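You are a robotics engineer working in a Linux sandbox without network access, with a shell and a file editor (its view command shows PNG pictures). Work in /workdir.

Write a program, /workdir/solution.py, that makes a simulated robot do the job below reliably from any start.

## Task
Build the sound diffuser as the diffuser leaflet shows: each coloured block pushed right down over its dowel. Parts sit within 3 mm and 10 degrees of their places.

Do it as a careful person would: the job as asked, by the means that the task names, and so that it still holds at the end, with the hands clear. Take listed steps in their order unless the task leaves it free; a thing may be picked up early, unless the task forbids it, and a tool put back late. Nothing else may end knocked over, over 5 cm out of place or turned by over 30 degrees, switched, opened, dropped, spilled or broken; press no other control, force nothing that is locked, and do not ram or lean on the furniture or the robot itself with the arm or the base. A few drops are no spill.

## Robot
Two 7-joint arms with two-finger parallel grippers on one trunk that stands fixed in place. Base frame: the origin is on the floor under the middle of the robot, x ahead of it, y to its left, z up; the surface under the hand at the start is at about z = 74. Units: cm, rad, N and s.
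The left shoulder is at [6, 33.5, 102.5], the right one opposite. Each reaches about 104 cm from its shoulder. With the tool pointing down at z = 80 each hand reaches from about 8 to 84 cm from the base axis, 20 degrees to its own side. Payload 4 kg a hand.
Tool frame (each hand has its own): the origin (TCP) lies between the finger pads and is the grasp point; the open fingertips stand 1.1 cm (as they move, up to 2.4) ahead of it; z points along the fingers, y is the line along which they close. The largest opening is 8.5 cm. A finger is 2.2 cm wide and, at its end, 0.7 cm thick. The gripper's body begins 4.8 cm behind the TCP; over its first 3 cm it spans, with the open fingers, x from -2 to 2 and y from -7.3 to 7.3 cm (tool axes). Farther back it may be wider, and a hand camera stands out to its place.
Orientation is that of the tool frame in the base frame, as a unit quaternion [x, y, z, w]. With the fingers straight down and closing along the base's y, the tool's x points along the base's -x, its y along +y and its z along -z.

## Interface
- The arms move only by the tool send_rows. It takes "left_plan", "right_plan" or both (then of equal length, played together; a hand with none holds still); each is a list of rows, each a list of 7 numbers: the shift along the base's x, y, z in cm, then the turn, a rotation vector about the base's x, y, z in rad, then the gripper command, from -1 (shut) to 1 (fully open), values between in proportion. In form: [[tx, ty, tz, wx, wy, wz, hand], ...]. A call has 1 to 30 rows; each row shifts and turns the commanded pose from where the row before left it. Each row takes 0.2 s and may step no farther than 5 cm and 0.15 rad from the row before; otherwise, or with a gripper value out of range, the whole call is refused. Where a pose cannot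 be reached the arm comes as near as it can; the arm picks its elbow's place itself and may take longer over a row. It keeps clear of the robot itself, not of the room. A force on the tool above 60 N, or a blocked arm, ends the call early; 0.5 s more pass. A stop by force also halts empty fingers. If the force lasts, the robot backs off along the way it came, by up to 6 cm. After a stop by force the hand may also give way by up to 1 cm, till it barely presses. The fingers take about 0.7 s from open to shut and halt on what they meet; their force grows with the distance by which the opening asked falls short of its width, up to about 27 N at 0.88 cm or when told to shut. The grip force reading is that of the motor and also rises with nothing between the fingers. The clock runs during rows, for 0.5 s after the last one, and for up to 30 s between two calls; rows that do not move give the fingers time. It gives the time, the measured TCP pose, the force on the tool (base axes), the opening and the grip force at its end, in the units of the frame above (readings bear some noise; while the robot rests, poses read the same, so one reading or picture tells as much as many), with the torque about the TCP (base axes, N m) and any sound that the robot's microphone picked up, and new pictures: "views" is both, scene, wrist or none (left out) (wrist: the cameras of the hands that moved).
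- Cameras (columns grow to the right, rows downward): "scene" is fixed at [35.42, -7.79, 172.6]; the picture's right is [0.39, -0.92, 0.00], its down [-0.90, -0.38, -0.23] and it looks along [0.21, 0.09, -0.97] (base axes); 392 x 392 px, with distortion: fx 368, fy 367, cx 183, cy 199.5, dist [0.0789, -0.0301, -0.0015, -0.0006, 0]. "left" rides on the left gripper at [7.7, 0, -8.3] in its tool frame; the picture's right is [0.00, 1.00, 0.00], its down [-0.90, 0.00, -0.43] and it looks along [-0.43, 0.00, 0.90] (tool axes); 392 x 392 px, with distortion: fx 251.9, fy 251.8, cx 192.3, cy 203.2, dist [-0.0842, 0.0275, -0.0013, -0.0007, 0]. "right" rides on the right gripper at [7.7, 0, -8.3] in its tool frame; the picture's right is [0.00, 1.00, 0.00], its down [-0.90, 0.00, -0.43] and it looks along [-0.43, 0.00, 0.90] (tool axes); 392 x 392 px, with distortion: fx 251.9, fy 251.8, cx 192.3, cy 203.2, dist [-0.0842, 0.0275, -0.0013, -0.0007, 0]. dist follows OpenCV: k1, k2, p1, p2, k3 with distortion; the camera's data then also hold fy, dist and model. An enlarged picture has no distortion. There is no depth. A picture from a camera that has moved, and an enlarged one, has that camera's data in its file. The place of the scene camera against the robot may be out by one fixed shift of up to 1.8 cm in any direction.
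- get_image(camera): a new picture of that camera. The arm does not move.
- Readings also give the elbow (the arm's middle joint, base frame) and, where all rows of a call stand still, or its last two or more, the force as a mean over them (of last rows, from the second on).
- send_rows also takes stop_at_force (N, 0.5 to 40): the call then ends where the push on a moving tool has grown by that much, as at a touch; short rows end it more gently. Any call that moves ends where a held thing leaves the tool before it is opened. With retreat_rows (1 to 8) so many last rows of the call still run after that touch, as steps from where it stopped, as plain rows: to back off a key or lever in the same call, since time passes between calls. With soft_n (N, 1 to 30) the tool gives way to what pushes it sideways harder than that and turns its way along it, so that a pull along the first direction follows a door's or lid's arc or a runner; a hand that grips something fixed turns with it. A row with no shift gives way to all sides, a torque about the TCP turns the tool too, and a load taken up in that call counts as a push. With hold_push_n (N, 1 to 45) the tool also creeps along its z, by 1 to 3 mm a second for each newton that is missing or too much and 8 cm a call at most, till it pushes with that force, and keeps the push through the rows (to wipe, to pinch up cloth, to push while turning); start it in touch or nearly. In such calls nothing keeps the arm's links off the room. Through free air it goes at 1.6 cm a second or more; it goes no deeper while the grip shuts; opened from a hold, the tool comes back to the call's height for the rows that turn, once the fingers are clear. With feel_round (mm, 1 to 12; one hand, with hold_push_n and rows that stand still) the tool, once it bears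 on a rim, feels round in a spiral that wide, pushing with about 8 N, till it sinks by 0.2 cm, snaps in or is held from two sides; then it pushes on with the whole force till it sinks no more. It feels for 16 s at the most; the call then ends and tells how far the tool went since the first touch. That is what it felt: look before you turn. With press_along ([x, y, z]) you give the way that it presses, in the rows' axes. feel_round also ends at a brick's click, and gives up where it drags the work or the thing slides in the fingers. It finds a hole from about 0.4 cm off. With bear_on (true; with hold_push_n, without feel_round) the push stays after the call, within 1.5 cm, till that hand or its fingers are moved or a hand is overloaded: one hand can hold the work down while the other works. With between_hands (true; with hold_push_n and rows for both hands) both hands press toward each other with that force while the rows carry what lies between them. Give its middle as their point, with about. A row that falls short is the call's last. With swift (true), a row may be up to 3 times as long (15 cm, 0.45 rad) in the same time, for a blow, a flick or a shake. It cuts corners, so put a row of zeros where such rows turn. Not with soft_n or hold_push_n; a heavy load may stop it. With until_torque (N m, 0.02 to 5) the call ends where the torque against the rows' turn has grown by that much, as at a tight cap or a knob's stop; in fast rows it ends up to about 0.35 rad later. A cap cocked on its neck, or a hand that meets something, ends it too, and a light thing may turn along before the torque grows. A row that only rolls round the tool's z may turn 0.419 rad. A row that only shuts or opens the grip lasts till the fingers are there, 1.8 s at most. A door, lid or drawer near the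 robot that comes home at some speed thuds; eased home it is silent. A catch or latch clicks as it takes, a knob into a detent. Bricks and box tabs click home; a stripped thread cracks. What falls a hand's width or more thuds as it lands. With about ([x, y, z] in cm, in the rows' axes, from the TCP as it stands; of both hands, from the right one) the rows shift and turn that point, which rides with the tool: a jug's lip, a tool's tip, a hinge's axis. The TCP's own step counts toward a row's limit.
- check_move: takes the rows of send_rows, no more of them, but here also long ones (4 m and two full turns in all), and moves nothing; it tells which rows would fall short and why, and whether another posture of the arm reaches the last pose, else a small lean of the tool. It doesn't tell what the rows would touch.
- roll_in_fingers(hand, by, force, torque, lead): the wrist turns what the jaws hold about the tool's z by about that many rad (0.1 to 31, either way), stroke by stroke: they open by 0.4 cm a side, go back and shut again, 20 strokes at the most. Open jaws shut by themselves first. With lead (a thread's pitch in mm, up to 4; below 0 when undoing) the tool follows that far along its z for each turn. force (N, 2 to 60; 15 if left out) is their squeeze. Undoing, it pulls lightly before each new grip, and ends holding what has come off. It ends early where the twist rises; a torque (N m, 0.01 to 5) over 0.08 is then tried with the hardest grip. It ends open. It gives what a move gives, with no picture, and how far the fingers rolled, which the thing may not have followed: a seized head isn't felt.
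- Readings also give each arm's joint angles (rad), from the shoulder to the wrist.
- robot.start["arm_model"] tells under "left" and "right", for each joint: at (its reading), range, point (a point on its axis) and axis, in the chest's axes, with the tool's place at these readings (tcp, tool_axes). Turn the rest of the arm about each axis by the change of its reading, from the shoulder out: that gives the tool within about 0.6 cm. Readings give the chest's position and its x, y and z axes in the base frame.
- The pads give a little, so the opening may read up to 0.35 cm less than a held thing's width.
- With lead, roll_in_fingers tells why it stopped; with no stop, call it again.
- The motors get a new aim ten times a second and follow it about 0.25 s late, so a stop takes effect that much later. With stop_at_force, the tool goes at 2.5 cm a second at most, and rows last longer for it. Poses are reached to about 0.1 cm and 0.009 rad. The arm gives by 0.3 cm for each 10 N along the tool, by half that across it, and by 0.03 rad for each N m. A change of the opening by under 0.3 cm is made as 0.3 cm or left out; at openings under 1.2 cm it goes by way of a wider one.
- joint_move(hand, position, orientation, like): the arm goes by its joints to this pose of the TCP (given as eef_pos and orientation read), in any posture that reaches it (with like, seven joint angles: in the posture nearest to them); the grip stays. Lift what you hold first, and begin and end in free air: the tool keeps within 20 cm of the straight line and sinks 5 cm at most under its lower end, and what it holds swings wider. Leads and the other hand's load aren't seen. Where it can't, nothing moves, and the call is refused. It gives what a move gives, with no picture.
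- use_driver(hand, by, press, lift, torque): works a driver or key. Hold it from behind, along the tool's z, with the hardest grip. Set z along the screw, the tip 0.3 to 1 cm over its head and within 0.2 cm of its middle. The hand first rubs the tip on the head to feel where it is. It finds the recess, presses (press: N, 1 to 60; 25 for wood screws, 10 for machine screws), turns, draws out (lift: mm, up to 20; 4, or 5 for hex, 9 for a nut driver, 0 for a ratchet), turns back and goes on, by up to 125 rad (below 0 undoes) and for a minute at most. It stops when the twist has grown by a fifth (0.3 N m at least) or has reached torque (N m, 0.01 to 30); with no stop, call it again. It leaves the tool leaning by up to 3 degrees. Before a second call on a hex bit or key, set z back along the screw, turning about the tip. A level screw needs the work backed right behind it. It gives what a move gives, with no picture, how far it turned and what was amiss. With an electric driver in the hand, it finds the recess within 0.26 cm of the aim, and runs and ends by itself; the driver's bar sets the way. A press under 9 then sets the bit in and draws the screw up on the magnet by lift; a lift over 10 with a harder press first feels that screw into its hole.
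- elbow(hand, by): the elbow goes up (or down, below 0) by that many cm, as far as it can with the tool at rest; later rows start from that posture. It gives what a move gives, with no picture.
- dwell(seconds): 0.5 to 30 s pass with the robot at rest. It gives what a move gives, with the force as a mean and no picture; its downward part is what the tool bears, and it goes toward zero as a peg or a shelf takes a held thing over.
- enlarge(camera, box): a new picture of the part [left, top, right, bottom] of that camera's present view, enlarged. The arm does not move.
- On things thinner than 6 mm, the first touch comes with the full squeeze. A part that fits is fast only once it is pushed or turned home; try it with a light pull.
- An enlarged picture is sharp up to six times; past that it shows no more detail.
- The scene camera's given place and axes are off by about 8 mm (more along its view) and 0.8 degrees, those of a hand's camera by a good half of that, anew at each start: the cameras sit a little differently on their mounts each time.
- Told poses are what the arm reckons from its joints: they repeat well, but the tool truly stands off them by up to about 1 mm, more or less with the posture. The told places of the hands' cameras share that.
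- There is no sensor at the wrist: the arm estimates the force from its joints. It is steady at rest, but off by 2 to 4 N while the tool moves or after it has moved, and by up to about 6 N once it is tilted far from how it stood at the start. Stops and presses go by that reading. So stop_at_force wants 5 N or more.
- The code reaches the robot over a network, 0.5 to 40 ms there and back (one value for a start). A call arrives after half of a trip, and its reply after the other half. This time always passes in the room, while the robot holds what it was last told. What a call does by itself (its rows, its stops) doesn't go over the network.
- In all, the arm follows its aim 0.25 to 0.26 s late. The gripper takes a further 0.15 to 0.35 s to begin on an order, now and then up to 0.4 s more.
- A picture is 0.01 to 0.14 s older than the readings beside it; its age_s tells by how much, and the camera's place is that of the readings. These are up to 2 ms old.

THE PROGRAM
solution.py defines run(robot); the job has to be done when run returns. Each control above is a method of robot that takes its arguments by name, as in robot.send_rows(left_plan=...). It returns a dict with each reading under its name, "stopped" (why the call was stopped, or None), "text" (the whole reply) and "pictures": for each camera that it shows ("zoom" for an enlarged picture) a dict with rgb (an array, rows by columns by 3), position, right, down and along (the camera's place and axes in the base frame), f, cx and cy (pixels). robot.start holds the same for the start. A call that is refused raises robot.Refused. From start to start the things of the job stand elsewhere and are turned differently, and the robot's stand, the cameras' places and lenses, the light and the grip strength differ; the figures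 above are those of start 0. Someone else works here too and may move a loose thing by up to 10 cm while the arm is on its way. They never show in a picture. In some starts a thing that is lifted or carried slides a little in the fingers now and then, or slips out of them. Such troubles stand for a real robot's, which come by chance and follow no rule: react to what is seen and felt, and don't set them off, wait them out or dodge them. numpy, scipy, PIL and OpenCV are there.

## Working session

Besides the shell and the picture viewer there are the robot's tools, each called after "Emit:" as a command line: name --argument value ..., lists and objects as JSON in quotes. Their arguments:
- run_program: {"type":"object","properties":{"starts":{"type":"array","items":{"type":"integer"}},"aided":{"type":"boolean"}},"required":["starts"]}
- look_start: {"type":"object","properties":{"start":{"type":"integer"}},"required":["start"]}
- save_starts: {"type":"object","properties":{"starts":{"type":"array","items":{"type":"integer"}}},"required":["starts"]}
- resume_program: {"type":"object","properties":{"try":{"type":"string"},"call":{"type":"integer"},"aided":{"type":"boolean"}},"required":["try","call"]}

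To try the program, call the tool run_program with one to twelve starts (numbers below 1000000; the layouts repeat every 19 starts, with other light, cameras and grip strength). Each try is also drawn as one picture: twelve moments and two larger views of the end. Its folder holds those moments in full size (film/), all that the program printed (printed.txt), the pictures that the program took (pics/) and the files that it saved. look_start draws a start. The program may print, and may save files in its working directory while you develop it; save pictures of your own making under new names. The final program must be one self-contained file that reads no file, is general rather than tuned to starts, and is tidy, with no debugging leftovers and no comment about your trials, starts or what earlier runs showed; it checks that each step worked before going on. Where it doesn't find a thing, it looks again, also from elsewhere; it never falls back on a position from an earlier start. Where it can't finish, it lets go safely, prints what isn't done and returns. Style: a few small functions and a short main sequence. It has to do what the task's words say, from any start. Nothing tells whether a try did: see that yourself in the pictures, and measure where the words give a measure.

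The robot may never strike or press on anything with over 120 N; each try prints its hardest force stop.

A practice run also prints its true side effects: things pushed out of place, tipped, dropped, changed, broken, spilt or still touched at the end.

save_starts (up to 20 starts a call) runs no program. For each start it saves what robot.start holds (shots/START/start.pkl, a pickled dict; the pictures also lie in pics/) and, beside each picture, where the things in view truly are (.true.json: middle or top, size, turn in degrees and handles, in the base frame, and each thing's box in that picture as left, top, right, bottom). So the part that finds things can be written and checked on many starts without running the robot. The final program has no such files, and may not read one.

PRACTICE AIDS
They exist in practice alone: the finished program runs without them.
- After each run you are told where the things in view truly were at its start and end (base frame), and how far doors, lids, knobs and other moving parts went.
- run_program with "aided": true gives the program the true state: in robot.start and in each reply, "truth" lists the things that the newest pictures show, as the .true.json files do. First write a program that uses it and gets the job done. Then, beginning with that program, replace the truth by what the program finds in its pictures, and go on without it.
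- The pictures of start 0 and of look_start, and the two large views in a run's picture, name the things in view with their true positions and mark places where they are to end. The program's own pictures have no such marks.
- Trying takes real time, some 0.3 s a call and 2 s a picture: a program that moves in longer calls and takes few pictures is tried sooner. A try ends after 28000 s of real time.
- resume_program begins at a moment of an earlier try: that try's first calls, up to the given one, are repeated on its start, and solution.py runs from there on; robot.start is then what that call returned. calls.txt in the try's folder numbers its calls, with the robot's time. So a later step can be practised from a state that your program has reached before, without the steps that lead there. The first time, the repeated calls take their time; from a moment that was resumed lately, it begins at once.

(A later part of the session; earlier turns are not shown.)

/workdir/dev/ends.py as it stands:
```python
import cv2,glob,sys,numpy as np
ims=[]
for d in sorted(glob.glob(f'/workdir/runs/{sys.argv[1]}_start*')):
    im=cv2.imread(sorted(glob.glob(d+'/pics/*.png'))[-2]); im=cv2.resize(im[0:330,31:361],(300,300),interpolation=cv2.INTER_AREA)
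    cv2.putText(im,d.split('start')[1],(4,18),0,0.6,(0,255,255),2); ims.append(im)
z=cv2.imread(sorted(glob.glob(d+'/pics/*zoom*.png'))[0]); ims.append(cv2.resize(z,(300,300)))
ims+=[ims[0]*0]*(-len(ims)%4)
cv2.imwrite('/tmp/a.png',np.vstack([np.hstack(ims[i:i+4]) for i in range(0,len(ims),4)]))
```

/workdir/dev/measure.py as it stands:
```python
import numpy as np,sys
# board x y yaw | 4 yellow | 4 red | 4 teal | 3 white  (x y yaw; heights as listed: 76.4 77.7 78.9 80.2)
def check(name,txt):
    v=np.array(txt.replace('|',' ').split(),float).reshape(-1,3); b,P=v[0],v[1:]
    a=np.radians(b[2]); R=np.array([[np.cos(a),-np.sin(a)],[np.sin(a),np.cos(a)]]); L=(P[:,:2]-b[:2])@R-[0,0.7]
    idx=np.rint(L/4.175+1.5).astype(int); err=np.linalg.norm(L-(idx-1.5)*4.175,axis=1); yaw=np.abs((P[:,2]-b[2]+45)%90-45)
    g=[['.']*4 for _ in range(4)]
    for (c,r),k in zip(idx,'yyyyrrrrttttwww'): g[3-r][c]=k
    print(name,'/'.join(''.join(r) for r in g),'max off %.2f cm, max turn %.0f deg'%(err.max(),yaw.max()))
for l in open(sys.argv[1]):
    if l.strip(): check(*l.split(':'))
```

View /tmp/a.png

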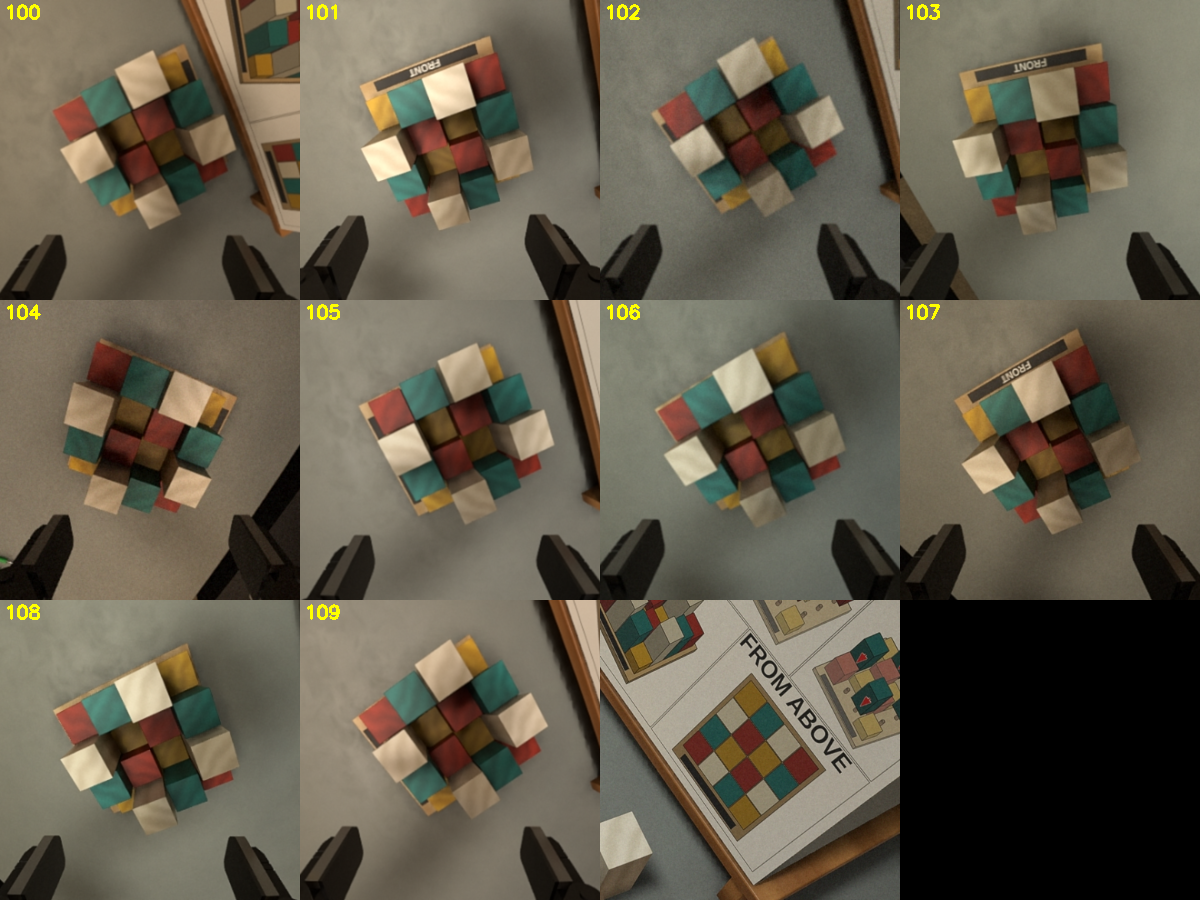

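Emit:
run_program --starts '[110,111,112,113,114,115,116,117,118,119]' --aided false

```text
start 110: the program ran to its end; ended at 558 s after 335 calls; force stops 0; side effects: none; picture: runs/021_start110/film.png
truly, at the start (base frame, cm): diffuser backboard middle [53.9, 4.1, 75.3], turned -167.0 degrees; yellow block middle [47.0, 25.9, 75.2], turned -60.0 degrees; yellow block middle [57.6, 19.7, 75.2], turned -92.0 degrees; yellow block middle [56.5, -14.3, 75.2], turned -88.0 degrees; yellow block middle [56.9, -22.1, 75.2], turned -21.0 degrees; red block middle [62.7, 31.3, 76.5], turned -97.0 degrees; red block middle [72.1, 17.1, 76.5], turned -67.0 degrees; red block middle [71.6, -16.1, 76.5], turned -92.0 degrees; red block middle [63.1, -11.5, 76.5], turned -77.0 degrees; teal block middle [73.6, 31.6, 77.7], turned -93.0 degrees; teal block middle [72.8, 8.0, 77.7], turned 69.0 degrees; teal block middle [70.7, -2.7, 77.7], turned -154.0 degrees; teal block middle [73.4, -23.2, 77.7], turned -49.0 degrees; white block middle [77.9, 24.7, 79.0], turned -86.0 degrees; white block middle [83.7, 7.5, 79.0], turned -102.0 degrees; white block middle [80.1, -6.4, 79.0], turned -40.0 degrees
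truly, at the end (base frame, cm): diffuser backboard middle [53.8, 4.1, 75.3], turned -168.0 degrees; yellow block middle [46.5, 8.2, 76.4], turned -78.0 degrees; yellow block middle [55.5, 5.8, 76.4], turned -78.0 degrees; yellow block middle [61.4, -1.3, 76.4], turned -78.0 degrees; yellow block middle [52.3, 1.0, 76.4], turned 13.0 degrees; red block middle [51.5, 5.0, 77.7], turned -168.0 degrees; red block middle [58.7, 10.8, 77.7], turned -168.0 degrees; red block middle [56.4, 1.8, 77.7], turned -77.0 degrees; red block middle [49.2, -4.0, 77.7], turned -78.0 degrees; teal block middle [50.6, 9.1, 78.9], turned -168.0 degrees; teal block middle [59.6, 6.7, 78.9], turned 102.0 degrees; teal block middle [57.3, -2.2, 78.9], turned -168.0 degrees; teal block middle [48.3, 0.1, 78.9], turned 102.0 degrees; white block middle [54.6, 9.9, 80.2], turned -78.0 degrees; white block middle [60.5, 2.7, 80.2], turned -78.0 degrees; white block middle [47.4, 4.1, 80.2], turned 13.0 degrees
the diffuser is built

start 111: the program ran to its end; ended at 567 s after 354 calls; force stops 0; side effects: none; picture: runs/021_start111/film.png
truly, at the start (base frame, cm): diffuser backboard middle [62.9, -1.0, 75.3], turned 87.0 degrees; yellow block middle [42.2, 20.3, 75.2], turned -89.0 degrees; yellow block middle [47.5, 5.0, 75.2], turned -116.0 degrees; yellow block middle [45.4, -9.6, 75.2], turned -105.0 degrees; yellow block middle [49.4, -18.1, 75.2], turned -149.0 degrees; red block middle [59.5, 27.3, 76.5], turned -97.0 degrees; red block middle [58.2, 19.0, 76.5], turned -73.0 degrees; red block middle [66.5, -17.1, 76.5], turned -120.0 degrees; red block middle [60.4, -28.9, 76.5], turned -103.0 degrees; teal block middle [69.8, 30.6, 77.7], turned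 46.0 degrees; teal block middle [66.7, 17.6, 77.7], turned -100.0 degrees; teal block middle [77.0, -14.7, 77.7], turned -76.0 degrees; teal block middle [67.1, -27.8, 77.7], turned -63.0 degrees; white block middle [77.5, 23.8, 79.0], turned -64.0 degrees; white block middle [75.6, 15.7, 79.0], turned -105.0 degrees; white block middle [74.6, -22.3, 79.0], turned -101.0 degrees
truly, at the end (base frame, cm): diffuser backboard middle [62.5, -1.1, 75.3], turned 86.0 degrees; yellow block middle [68.4, 4.8, 76.4], turned -93.0 degrees; yellow block middle [59.9, 1.1, 76.4], turned -94.0 degrees; yellow block middle [55.3, -6.9, 76.4], turned -93.0 degrees; yellow block middle [63.8, -3.3, 76.4], turned 176.0 degrees; red block middle [64.0, 0.9, 77.7], turned -93.0 degrees; red block middle [56.0, 5.5, 77.7], turned -94.0 degrees; red block middle [67.7, -7.7, 77.7], turned -94.0 degrees; red block middle [59.6, -3.0, 77.7], turned -94.0 degrees; teal block middle [55.5, -2.8, 78.9], turned -4.0 degrees; teal block middle [60.1, 5.3, 78.9], turned -94.0 degrees; teal block middle [68.2, 0.7, 78.9], turned -94.0 degrees; teal block middle [63.5, -7.4, 78.9], turned -4.0 degrees; white block middle [64.3, 5.0, 80.2], turned -94.0 degrees; white block middle [67.9, -3.5, 80.2], turned -93.0 degrees; white block middle [55.8, 1.4, 80.2], turned -94.0 degrees
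the diffuser is built

start 112: the program ran to its end; ended at 691 s after 415 calls; force stops 0; side effects: none; picture: runs/021_start112/film.png
truly, at the start (base frame, cm): diffuser backboard middle [67.0, 0.2, 75.3], turned 89.0 degrees; yellow block middle [43.7, 22.9, 75.2], turned -142.0 degrees; yellow block middle [42.6, 4.4, 75.2], turned -78.0 degrees; yellow block middle [50.3, -11.4, 75.2], turned 147.0 degrees; yellow block middle [43.3, -19.4, 75.2], turned -58.0 degrees; red block middle [66.3, 24.8, 76.5], turned -90.0 degrees; red block middle [57.5, 18.2, 76.5], turned -97.0 degrees; red block middle [58.8, -15.4, 76.5], turned -104.0 degrees; red block middle [58.4, -28.3, 76.5], turned -118.0 degrees; teal block middle [72.2, 23.6, 77.7], turned -12.0 degrees; teal block middle [67.2, 13.4, 77.7], turned -79.0 degrees; teal block middle [67.0, -14.5, 77.7], turned -115.0 degrees; teal block middle [66.0, -25.1, 77.7], turned -94.0 degrees; white block middle [78.5, 21.7, 79.0], turned -87.0 degrees; white block middle [74.0, 13.9, 79.0], turned -93.0 degrees; white block middle [74.2, -14.7, 79.0], turned -83.0 degrees
truly, at the end (base frame, cm): diffuser backboard middle [66.8, 0.2, 75.3], turned 89.0 degrees; yellow block middle [72.4, 6.3, 76.4], turned 179.0 degrees; yellow block middle [64.0, 2.3, 76.4], turned -91.0 degrees; yellow block middle [59.7, -5.9, 76.4], turned 179.0 degrees; yellow block middle [68.1, -1.9, 76.4], turned -91.0 degrees; red block middle [68.2, 2.2, 77.7], turned -92.0 degrees; red block middle [60.0, 6.5, 77.7], turned -91.0 degrees; red block middle [64.0, -1.8, 77.7], turned -91.0 degrees; red block middle [72.2, -6.2, 77.7], turned -91.0 degrees; teal block middle [72.4, 2.1, 78.9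], turned -2.0 degrees; teal block middle [64.1, 6.4, 78.9], turned -91.0 degrees; teal block middle [68.0, -6.1, 78.9], turned -91.0 degrees; teal block middle [59.8, -1.8, 78.9], turned -1.0 degrees; white block middle [68.3, 6.4, 80.2], turned -91.0 degrees; white block middle [59.9, 2.4, 80.2], turned -92.0 degrees; white block middle [63.9, -6.0, 80.2], turned -91.0 degrees
the fingers missed the red block
the teal block slipped out of the fingers
the diffuser is built

start 113: the program ran to its end; ended at 560 s after 334 calls; force stops 0; side effects: none; picture: runs/021_start113/film.png
truly, at the start (base frame, cm): diffuser backboard middle [65.0, -2.3, 75.3], turned -94.0 degrees; yellow block middle [54.4, 26.3, 75.2], turned -69.0 degrees; yellow block middle [40.5, 6.5, 75.2], turned -99.0 degrees; yellow block middle [51.2, -21.5, 75.2], turned -97.0 degrees; yellow block middle [39.7, -26.4, 75.2], turned 172.0 degrees; red block middle [61.4, 28.9, 76.5], turned -38.0 degrees; red block middle [58.7, 13.7, 76.5], turned -98.0 degrees; red block middle [48.3, -5.7, 76.5], turned -81.0 degrees; red block middle [66.8, -33.3, 76.5], turned -81.0 degrees; teal block middle [66.5, 21.8, 77.7], turned -91.0 degrees; teal block middle [65.4, 15.2, 77.7], turned -74.0 degrees; teal block middle [69.9, -16.9, 77.7], turned -77.0 degrees; teal block middle [59.8, -22.8, 77.7], turned -99.0 degrees; white block middle [73.5, 23.4, 79.0], turned -80.0 degrees; white block middle [77.6, 17.0, 79.0], turned -105.0 degrees; white block middle [77.7, -17.2, 79.0], turned -109.0 degrees
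truly, at the end (base frame, cm): diffuser backboard middle [64.8, -2.3, 75.3], turned -94.0 degrees; yellow block middle [72.2, 3.4, 76.4], turned -95.0 degrees; yellow block middle [63.6, -0.1, 76.4], turned -95.0 degrees; yellow block middle [67.4, -4.5, 76.4], turned -95.0 degrees; yellow block middle [58.9, -8.1, 76.4], turned 176.0 degrees; red block middle [59.8, 4.3, 77.7], turned 176.0 degrees; red block middle [67.8, -0.4, 77.7], turned -95.0 degrees; red block middle [63.3, -4.3, 77.7], turned -95.0 degrees; red block middle [71.3, -9.0, 77.7], turned -94.0 degrees; teal block middle [71.9, -0.8, 78.9], turned -95.0 degrees; teal block middle [63.9, 4.0, 78.9], turned 175.0 degrees; teal block middle [67.1, -8.7, 78.9], turned -95.0 degrees; teal block middle [59.2, -3.9, 78.9], turned -94.0 degrees; white block middle [59.5, 0.2, 80.2], turned -95.0 degrees; white block middle [68.1, 3.7, 80.2], turned -94.0 degrees; white block middle [71.6, -4.9, 80.2], turned -95.0 degrees
the diffuser is built

start 114: the program ran to its end; ended at 740 s after 443 calls; force stops 0; side effects: none; picture: runs/021_start114/film.png
truly, at the start (base frame, cm): diffuser backboard middle [68.8, -2.6, 75.3], turned -95.0 degrees; yellow block middle [38.4, 12.5, 75.2], turned 23.0 degrees; yellow block middle [44.0, 4.3, 75.2], turned -120.0 degrees; yellow block middle [46.6, -11.9, 75.2], turned -88.0 degrees; yellow block middle [50.0, -33.5, 75.2], turned 76.0 degrees; red block middle [67.0, 19.4, 76.5], turned -98.0 degrees; red block middle [51.3, 2.3, 76.5], turned -17.0 degrees; red block middle [59.2, -17.5, 76.5], turned -84.0 degrees; red block middle [47.4, -24.2, 76.5], turned -83.0 degrees; teal block middle [66.7, 26.1, 77.7], turned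 -118.0 degrees; teal block middle [66.0, 11.3, 77.7], turned -88.0 degrees; teal block middle [67.3, -17.6, 77.7], turned -102.0 degrees; teal block middle [61.4, -30.4, 77.7], turned -87.0 degrees; white block middle [76.6, 25.9, 79.0], turned -96.0 degrees; white block middle [75.1, 10.9, 79.0], turned 2.0 degrees; white block middle [75.9, -17.5, 79.0], turned -99.0 degrees
truly, at the end (base frame, cm): diffuser backboard middle [68.8, -2.6, 75.3], turned -95.0 degrees; yellow block middle [67.6, -0.5, 76.4], turned -5.0 degrees; yellow block middle [76.2, 3.1, 76.4], turned -95.0 degrees; yellow block middle [71.4, -4.9, 76.4], turned -94.0 degrees; yellow block middle [62.9, -8.4, 76.4], turned 85.0 degrees; red block middle [63.8, 4.0, 77.7], turned -94.0 degrees; red block middle [71.8, -0.8, 77.7], turned -5.0 degrees; red block middle [75.3, -9.4, 77.7], turned -94.0 degrees; red block middle [67.3, -4.6, 77.7], turned -94.0 degrees; teal block middle [68.0, 3.7, 78.9], turned 175.0 degrees; teal block middle [75.9, -1.1, 78.9], turned -94.0 degrees; teal block middle [71.1, -9.0, 78.9], turned -94.0 degrees; teal block middle [63.1, -4.2, 78.9], turned -95.0 degrees; white block middle [72.1, 3.4, 80.2], turned -95.0 degrees; white block middle [63.5, -0.1, 80.2], turned -5.0 degrees; white block middle [67.0, -8.7, 80.2], turned -94.0 degrees
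the fingers missed the yellow block
the white block slipped out of the fingers
the diffuser is built

start 115: the program ran to its end; ended at 636 s after 397 calls; force stops 0; side effects: none; picture: runs/021_start115/film.png
truly, at the start (base frame, cm): diffuser backboard middle [56.1, -7.2, 75.3], turned -179.0 degrees; yellow block middle [61.3, 17.0, 75.2], turned -107.0 degrees; yellow block middle [41.8, 2.7, 75.2], turned -84.0 degrees; yellow block middle [41.0, -12.2, 75.2], turned -61.0 degrees; yellow block middle [40.2, -20.1, 75.2], turned -87.0 degrees; red block middle [65.4, 10.2, 76.5], turned -68.0 degrees; red block middle [57.8, 10.5, 76.5], turned 91.0 degrees; red block middle [58.0, -21.5, 76.5], turned -99.0 degrees; red block middle [59.9, -33.8, 76.5], turned -86.0 degrees; teal block middle [63.8, 24.1, 77.7], turned -27.0 degrees; teal block middle [76.6, 9.2, 77.7], turned -118.0 degrees; teal block middle [65.3, -22.9, 77.7], turned -95.0 degrees; teal block middle [67.1, -34.0, 77.7], turned -63.0 degrees; white block middle [83.3, 21.9, 79.0], turned 132.0 degrees; white block middle [71.0, -3.6, 79.0], turned -79.0 degrees; white block middle [73.2, -11.5, 79.0], turned -108.0 degrees
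truly, at the end (base frame, cm): diffuser backboard middle [56.1, -7.1, 75.3], turned -179.0 degrees; yellow block middle [49.7, -1.7, 76.4], turned -179.0 degrees; yellow block middle [58.1, -5.8, 76.4], turned -89.0 degrees; yellow block middle [54.0, -10.0, 76.4], turned -89.0 degrees; yellow block middle [62.3, -14.0, 76.4], turned -179.0 degrees; red block middle [62.2, -1.6, 77.7], turned -89.0 degrees; red block middle [54.0, -5.8, 77.7], turned 91.0 degrees; red block middle [58.2, -9.9, 77.7], turned -89.0 degrees; red block middle [49.9, -14.1, 77.7], turned -89.0 degrees; teal block middle [53.9, -1.7, 78.9], turned -89.0 degrees; teal block middle [62.3, -5.7, 78.9], turned -89.0 degrees; teal block middle [58.2, -14.1, 78.9], turned -89.0 degrees; teal block middle [49.9, -10.0, 78.9], turned 1.0 degrees; white block middle [58.1, -1.6, 80.2], turned 91.0 degrees; white block middle [49.8, -5.8, 80.2], turned -89.0 degrees; white block middle [62.3, -9.8, 80.2], turned -89.0 degrees
the fingers missed the red block
the white block slipped out of the fingers
the diffuser is built

start 116: the program ran to its end; ended at 538 s after 327 calls; force stops 0; side effects: none; picture: runs/021_start116/film.png
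truly, at the start (base frame, cm): diffuser backboard middle [48.2, 0.3, 75.3], turned -90.0 degrees; yellow block middle [53.1, 30.3, 75.2], turned 149.0 degrees; yellow block middle [55.5, 13.4, 75.2], turned -88.0 degrees; yellow block middle [48.5, -16.8, 75.2], turned -63.0 degrees; yellow block middle [51.5, -28.7, 75.2], turned -79.0 degrees; red block middle [49.9, 20.5, 76.5], turned 156.0 degrees; red block middle [62.6, 1.1, 76.5], turned -89.0 degrees; red block middle [68.9, -18.4, 76.5], turned -126.0 degrees; red block middle [60.7, -19.5, 76.5], turned -92.0 degrees; teal block middle [62.6, 22.1, 77.7], turned -78.0 degrees; teal block middle [67.1, 10.8, 77.7], turned -114.0 degrees; teal block middle [66.6, -5.5, 77.7], turned 161.0 degrees; teal block middle [75.8, -22.3, 77.7], turned -95.0 degrees; white block middle [74.8, 23.7, 79.0], turned -75.0 degrees; white block middle [77.0, 2.7, 79.0], turned -64.0 degrees; white block middle [75.9, -8.7, 79.0], turned -109.0 degrees
truly, at the end (base frame, cm): diffuser backboard middle [48.1, 0.3, 75.3], turned -90.0 degrees; yellow block middle [46.7, 2.4, 76.4], turned 90.0 degrees; yellow block middle [55.0, 6.6, 76.4], turned -90.0 degrees; yellow block middle [42.6, -5.9, 76.4], turned -90.0 degrees; yellow block middle [50.9, -1.8, 76.4], turned -90.0 degrees; red block middle [42.6, 6.5, 77.7], turned 180.0 degrees; red block middle [50.9, 2.4, 77.7], turned 180.0 degrees; red block middle [55.1, -5.9, 77.7], turned -90.0 degrees; red block middle [46.7, -1.8, 77.7], turned -89.0 degrees; teal block middle [46.7, 6.5, 78.9], turned -90.0 degrees; teal block middle [55.0, 2.4, 78.9], turned -180.0 degrees; teal block middle [42.6, -1.8, 78.9], turned -180.0 degrees; teal block middle [50.9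, -5.9, 78.9], turned -90.0 degrees; white block middle [42.6, 2.4, 80.2], turned -89.0 degrees; white block middle [50.9, 6.6, 80.2], turned -90.0 degrees; white block middle [55.1, -1.8, 80.2], turned -90.0 degrees
the diffuser is built

start 117: the program ran to its end; ended at 578 s after 353 calls; force stops 0; side effects: none; picture: runs/021_start117/film.png
truly, at the start (base frame, cm): diffuser backboard middle [68.5, -10.3, 75.3], turned -179.0 degrees; yellow block middle [55.2, 15.9, 75.2], turned -112.0 degrees; yellow block middle [56.0, 6.0, 75.2], turned -90.0 degrees; yellow block middle [55.2, -25.0, 75.2], turned -94.0 degrees; yellow block middle [51.0, -35.5, 75.2], turned 116.0 degrees; red block middle [62.9, 15.4, 76.5], turned -88.0 degrees; red block middle [54.7, -8.6, 76.5], turned -109.0 degrees; red block middle [62.2, -25.6, 76.5], turned -86.0 degrees; red block middle [64.5, -34.4, 76.5], turned -111.0 degrees; teal block middle [70.3, 13.2, 77.7], turned -84.0 degrees; teal block middle [70.0, 5.9, 77.7], turned -92.0 degrees; teal block middle [72.1, -24.3, 77.7], turned -88.0 degrees; teal block middle [72.4, -37.2, 77.7], turned 10.0 degrees; white block middle [74.8, 20.4, 79.0], turned 28.0 degrees; white block middle [82.0, 3.7, 79.0], turned -91.0 degrees; white block middle [82.7, -22.1, 79.0], turned -63.0 degrees
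truly, at the end (base frame, cm): diffuser backboard middle [68.5, -10.3, 75.3], turned -179.0 degrees; yellow block middle [70.5, -8.9, 76.4], turned -89.0 degrees; yellow block middle [62.2, -4.8, 76.4], turned -89.0 degrees; yellow block middle [74.8, -17.2, 76.4], turned -90.0 degrees; yellow block middle [66.4, -13.1, 76.4], turned 180.0 degrees; red block middle [74.7, -4.7, 77.7], turned -89.0 degrees; red block middle [66.4, -8.9, 77.7], turned -90.0 degrees; red block middle [62.3, -17.3, 77.7], turned -89.0 degrees; red block middle [70.6, -13.0, 77.7], turned -90.0 degrees; teal block middle [66.3, -4.8, 78.9], turned -89.0 degrees; teal block middle [74.7, -8.8, 78.9], turned -90.0 degrees; teal block middle [62.3, -13.1, 78.9], turned -89.0 degrees; teal block middle [70.7, -17.2, 78.9], turned 91.0 degrees; white block middle [62.2, -9.0, 80.2], turned 1.0 degrees; white block middle [70.5, -4.8, 80.2], turned -89.0 degrees; white block middle [74.8, -13.0, 80.2], turned -89.0 degrees
the diffuser is built

start 118: the program ran to its end; ended at 745 s after 437 calls; force stops 0; side effects: none; picture: runs/021_start118/film.png
truly, at the start (base frame, cm): diffuser backboard middle [67.2, -1.5, 75.3], turned 174.0 degrees; yellow block middle [50.8, 25.6, 75.2], turned -72.0 degrees; yellow block middle [50.9, 15.9, 75.2], turned -101.0 degrees; yellow block middle [46.4, -11.3, 75.2], turned -81.0 degrees; yellow block middle [47.4, -24.0, 75.2], turned -138.0 degrees; red block middle [60.3, 25.1, 76.5], turned -142.0 degrees; red block middle [49.4, 3.0, 76.5], turned -84.0 degrees; red block middle [58.7, -16.7, 76.5], turned -85.0 degrees; red block middle [60.4, -26.9, 76.5], turned -94.0 degrees; teal block middle [67.8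, 23.8, 77.7], turned -103.0 degrees; teal block middle [65.5, 15.5, 77.7], turned -102.0 degrees; teal block middle [66.0, -16.4, 77.7], turned -120.0 degrees; teal block middle [66.6, -29.5, 77.7], turned -108.0 degrees; white block middle [75.0, 23.3, 79.0], turned -110.0 degrees; white block middle [77.2, 14.7, 79.0], turned -87.0 degrees; white block middle [75.8, -16.3, 79.0], turned -101.0 degrees
truly, at the end (base frame, cm): diffuser backboard middle [67.1, -1.5, 75.3], turned 174.0 degrees; yellow block middle [69.4, -0.3, 76.4], turned -95.0 degrees; yellow block middle [61.5, 4.6, 76.4], turned -96.0 degrees; yellow block middle [72.7, -9.0, 76.4], turned -96.0 degrees; yellow block middle [64.8, -4.0, 76.4], turned 175.0 degrees; red block middle [73.9, 3.4, 77.7], turned 175.0 degrees; red block middle [65.2, 0.1, 77.7], turned -96.0 degrees; red block middle [60.3, -7.8, 77.7], turned -95.0 degrees; red block middle [69.0, -4.5, 77.7], turned -96.0 degrees; teal block middle [73.5, -0.8, 78.9], turned -95.0 degrees; teal block middle [65.6, 4.2, 78.9], turned -95.0 degrees; teal block middle [60.7, -3.7, 78.9], turned -95.0 degrees; teal block middle [68.6, -8.6, 78.9], turned -5.0 degrees; white block middle [61.1, 0.4, 80.2], turned 175.0 degrees; white block middle [69.8, 3.8, 80.2], turned -95.0 degrees; white block middle [73.1, -4.9, 80.2], turned -96.0 degrees
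the fingers missed the yellow block
the yellow block slipped out of the fingers
the teal block slipped out of the fingers
the diffuser is built

start 119: the program ran to its end; ended at 648 s after 383 calls; force stops 0; side effects: none; picture: runs/021_start119/film.png
truly, at the start (base frame, cm): diffuser backboard middle [72.7, -2.7, 75.3], turned 87.0 degrees; yellow block middle [38.5, 13.2, 75.2], turned -97.0 degrees; yellow block middle [49.5, 8.2, 75.2], turned -4.0 degrees; yellow block middle [40.8, -9.9, 75.2], turned -75.0 degrees; yellow block middle [48.7, -30.2, 75.2], turned 154.0 degrees; red block middle [57.4, 28.8, 76.5], turned -128.0 degrees; red block middle [58.8, 16.0, 76.5], turned -89.0 degrees; red block middle [55.9, -9.8, 76.5], turned -91.0 degrees; red block middle [58.0, -22.1, 76.5], turned -87.0 degrees; teal block middle [70.2, 25.0, 77.7], turned -94.0 degrees; teal block middle [65.7, 16.4, 77.7], turned -116.0 degrees; teal block middle [65.4, -16.4, 77.7], turned -96.0 degrees; teal block middle [67.4, -27.8, 77.7], turned -65.0 degrees; white block middle [76.8, 21.1, 79.0], turned 171.0 degrees; white block middle [73.9, 14.6, 79.0], turned -101.0 degrees; white block middle [75.1, -17.3, 79.0], turned -121.0 degrees
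truly, at the end (base frame, cm): diffuser backboard middle [72.6, -2.6, 75.3], turned 87.0 degrees; yellow block middle [70.0, -0.4, 76.4], turned -93.0 degrees; yellow block middle [78.4, 3.3, 76.4], turned -3.0 degrees; yellow block middle [73.9, -4.8, 76.4], turned -93.0 degrees; yellow block middle [65.3, -8.4, 76.4], turned 87.0 degrees; red block middle [66.0, 4.0, 77.7], turned 177.0 degrees; red block middle [74.1, -0.6, 77.7], turned -93.0 degrees; red block middle [69.7, -4.5, 77.7], turned -93.0 degrees; red block middle [77.7, -9.2, 77.7], turned -93.0 degrees; teal block middle [70.2, 3.7, 78.9], turned -93.0 degrees; teal block middle [78.2, -0.9, 78.9], turned -94.0 degrees; teal block middle [65.5, -4.3, 78.9], turned -93.0 degrees; teal block middle [73.6, -9.0, 78.9], turned -4.0 degrees; white block middle [74.3, 3.5, 80.2], turned 176.0 degrees; white block middle [65.8, -0.2, 80.2], turned -93.0 degrees; white block middle [78.0, -5.1, 80.2], turned -94.0 degrees
the fingers missed the red block
the diffuser is built
```

```bash
cd /workdir && cat > /tmp/e21.txt <<'E'
110: 53.8 4.1 -168 | 46.5 8.2 -78 55.5 5.8 -78 61.4 -1.3 -78 52.3 1 13 | 51.5 5 -168 58.7 10.8 -168 56.4 1.8 -77 49.2 -4 -78 | 50.6 9.1 -168 59.6 6.7 102 57.3 -2.2 -168 48.3 0.1 102 | 54.6 9.9 -78 60.5 2.7 -78 47.4 4.1 13
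111: 62.5 -1.1 86 | 68.4 4.8 -93 59.9 1.1 -94 55.3 -6.9 -93 63.8 -3.3 176 | 64 0.9 -93 56 5.5 -94 67.7 -7.7 -94 59.6 -3 -94 | 55.5 -2.8 -4 60.1 5.3 -94 68.2 0.7 -94 63.5 -7.4 -4 | 64.3 5 -94 67.9 -3.5 -93 55.8 1.4 -94
112: 66.8 0.2 89 | 72.4 6.3 179 64 2.3 -91 59.7 -5.9 179 68.1 -1.9 -91 | 68.2 2.2 -92 60 6.5 -91 64 -1.8 -91 72.2 -6.2 -91 | 72.4 2.1 -2 64.1 6.4 -91 68 -6.1 -91 59.8 -1.8 -1 | 68.3 6.4 -91 59.9 2.4 -92 63.9 -6 -91
113: 64.8 -2.3 -94 | 72.2 3.4 -95 63.6 -0.1 -95 67.4 -4.5 -95 58.9 -8.1 176 | 59.8 4.3 176 67.8 -0.4 -95 63.3 -4.3 -95 71.3 -9 -94 | 71.9 -0.8 -95 63.9 4 175 67.1 -8.7 -95 59.2 -3.9 -94 | 59.5 0.2 -95 68.1 3.7 -94 71.6 -4.9 -95
114: 68.8 -2.6 -95 | 67.6 -0.5 -5 76.2 3.1 -95 71.4 -4.9 -94 62.9 -8.4 85 | 63.8 4 -94 71.8 -0.8 -5 75.3 -9.4 -94 67.3 -4.6 -94 | 68 3.7 175 75.9 -1.1 -94 71.1 -9 -94 63.1 -4.2 -95 | 72.1 3.4 -95 63.5 -0.1 -5 67 -8.7 -94
115: 56.1 -7.1 -179 | 49.7 -1.7 -179 58.1 -5.8 -89 54 -10 -89 62.3 -14 -179 | 62.2 -1.6 -89 54 -5.8 91 58.2 -9.9 -89 49.9 -14.1 -89 | 53.9 -1.7 -89 62.3 -5.7 -89 58.2 -14.1 -89 49.9 -10 1 | 58.1 -1.6 91 49.8 -5.8 -89 62.3 -9.8 -89
116: 48.1 0.3 -90 | 46.7 2.4 90 55 6.6 -90 42.6 -5.9 -90 50.9 -1.8 -90 | 42.6 6.5 180 50.9 2.4 180 55.1 -5.9 -90 46.7 -1.8 -89 | 46.7 6.5 -90 55 2.4 -180 42.6 -1.8 -180 50.9 -5.9 -90 | 42.6 2.4 -89 50.9 6.6 -90 55.1 -1.8 -90
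117: 68.5 -10.3 -179 | 70.5 -8.9 -89 62.2 -4.8 -89 74.8 -17.2 -90 66.4 -13.1 180 | 74.7 -4.7 -89 66.4 -8.9 -90 62.3 -17.3 -89 70.6 -13 -90 | 66.3 -4.8 -89 74.7 -8.8 -90 62.3 -13.1 -89 70.7 -17.2 91 | 62.2 -9 1 70.5 -4.8 -89 74.8 -13 -89
118: 67.1 -1.5 174 | 69.4 -0.3 -95 61.5 4.6 -96 72.7 -9 -96 64.8 -4 175 | 73.9 3.4 175 65.2 0.1 -96 60.3 -7.8 -95 69 -4.5 -96 | 73.5 -0.8 -95 65.6 4.2 -95 60.7 -3.7 -95 68.6 -8.6 -5 | 61.1 0.4 175 69.8 3.8 -95 73.1 -4.9 -96
119: 72.6 -2.6 87 | 70 -0.4 -93 78.4 3.3 -3 73.9 -4.8 -93 65.3 -8.4 87 | 66 4 177 74.1 -0.6 -93 69.7 -4.5 -93 77.7 -9.2 -93 | 70.2 3.7 -93 78.2 -0.9 -94 65.5 -4.3 -93 73.6 -9 -4 | 74.3 3.5 176 65.8 -0.2 -93 78 -5.1 -94
E
python dev/measure.py /tmp/e21.txt; python dev/ends.py 021; cat runs/02[01]_start*/printed.txt | sed 's/yellow\|red\|teal\|white/X/' | sort | uniq -c; cmp solution.py runs/021_start119/solution.py && cmp solution.py runs/020_start100/solution.py && echo same; grep -n "#" solution.py | grep -i "start\b\|trial\|run \|debug\|try\b" ; tail -42 solution.py
```

```text
110 yt.r/wryt/tyrw/rwty max off 0.11 cm, max turn 1 deg
111 ytwr/.ryt/tyrw/rwty max off 0.19 cm, max turn 1 deg
112 ytwr/wryt/tyrw/r.ty max off 0.11 cm, max turn 1 deg
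113 ytwr/wryt/tyr./rwty max off 0.13 cm, max turn 1 deg
114 yt.r/wryt/tyrw/rwty max off 0.19 cm, max turn 1 deg
115 yt.r/wryt/tyrw/rwty max off 0.19 cm, max turn 0 deg
116 ytwr/wryt/tyr./rwty max off 0.09 cm, max turn 1 deg
117 yt.r/wryt/tyrw/rwty max off 0.10 cm, max turn 1 deg
118 yt.r/wryt/tyrw/rwty max off 0.16 cm, max turn 1 deg
119 ytwr/.ryt/tyrw/rwty max off 0.14 cm, max turn 1 deg
      8 the X block slipped out of the fingers
     20 the diffuser is built
      1 the fingers met something above the X block
      8 the fingers missed the X block
same
38:# ---------------------------------------------------------------- geometry
def build(bench):
    """Seat the blocks that are due, one after another, then look the whole build over."""
    for _ in range(70):
        if not bench.due_blocks():
            search_table(bench)
        if not bench.due_cells():
            survey(bench, bench.board.pose[:3, 3], CELLS)
            if not bench.due_cells():
                return
        move = next_move(bench)
        if (move.block.fallen or not move.hand) and look_closer(bench, move.block):
            continue
        if not move.hand or move.blockers:
            bench.park()
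            drag(bench, *plan_drag(bench, move.block))
            continue
        bench.move = move
        if approach(bench, move):
            pick(bench, move)
            (seat if move.cell else set_down)(bench, move)
        bench.move = None
    raise Trouble("the moves lead nowhere")


def run(robot):
    """Build the diffuser; after a setback, take stock and go on, unless eight of them bring no progress."""
    bench, setbacks = Bench(robot), []
    while setbacks.count(len(bench.board.seated)) < 8:
        try:
            if not bench.ready:
                set_up(bench)
            take_stock(bench)
            build(bench)
            break
        except (Trouble, robot.Refused) as trouble:
            print(trouble)
            setbacks.append(len(bench.board.seated))
            if bench.move:
                abandon_move(bench)
    bench.park()
    empty = [cell for cell in CELLS if cell not in bench.board.seated]
    print(f"not done: no block sits in these cells (column, row): {empty}" if empty else "the diffuser is built")
```

View /tmp/a.png

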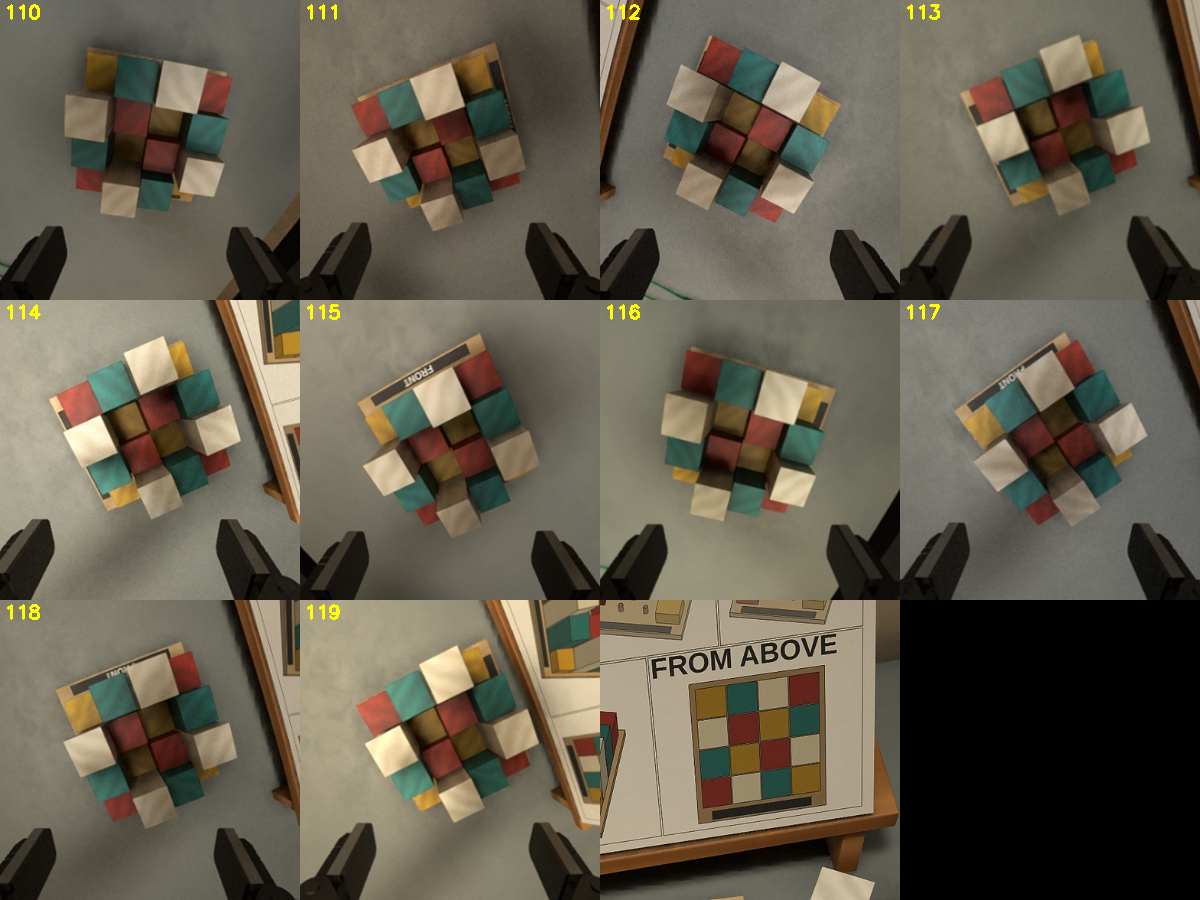

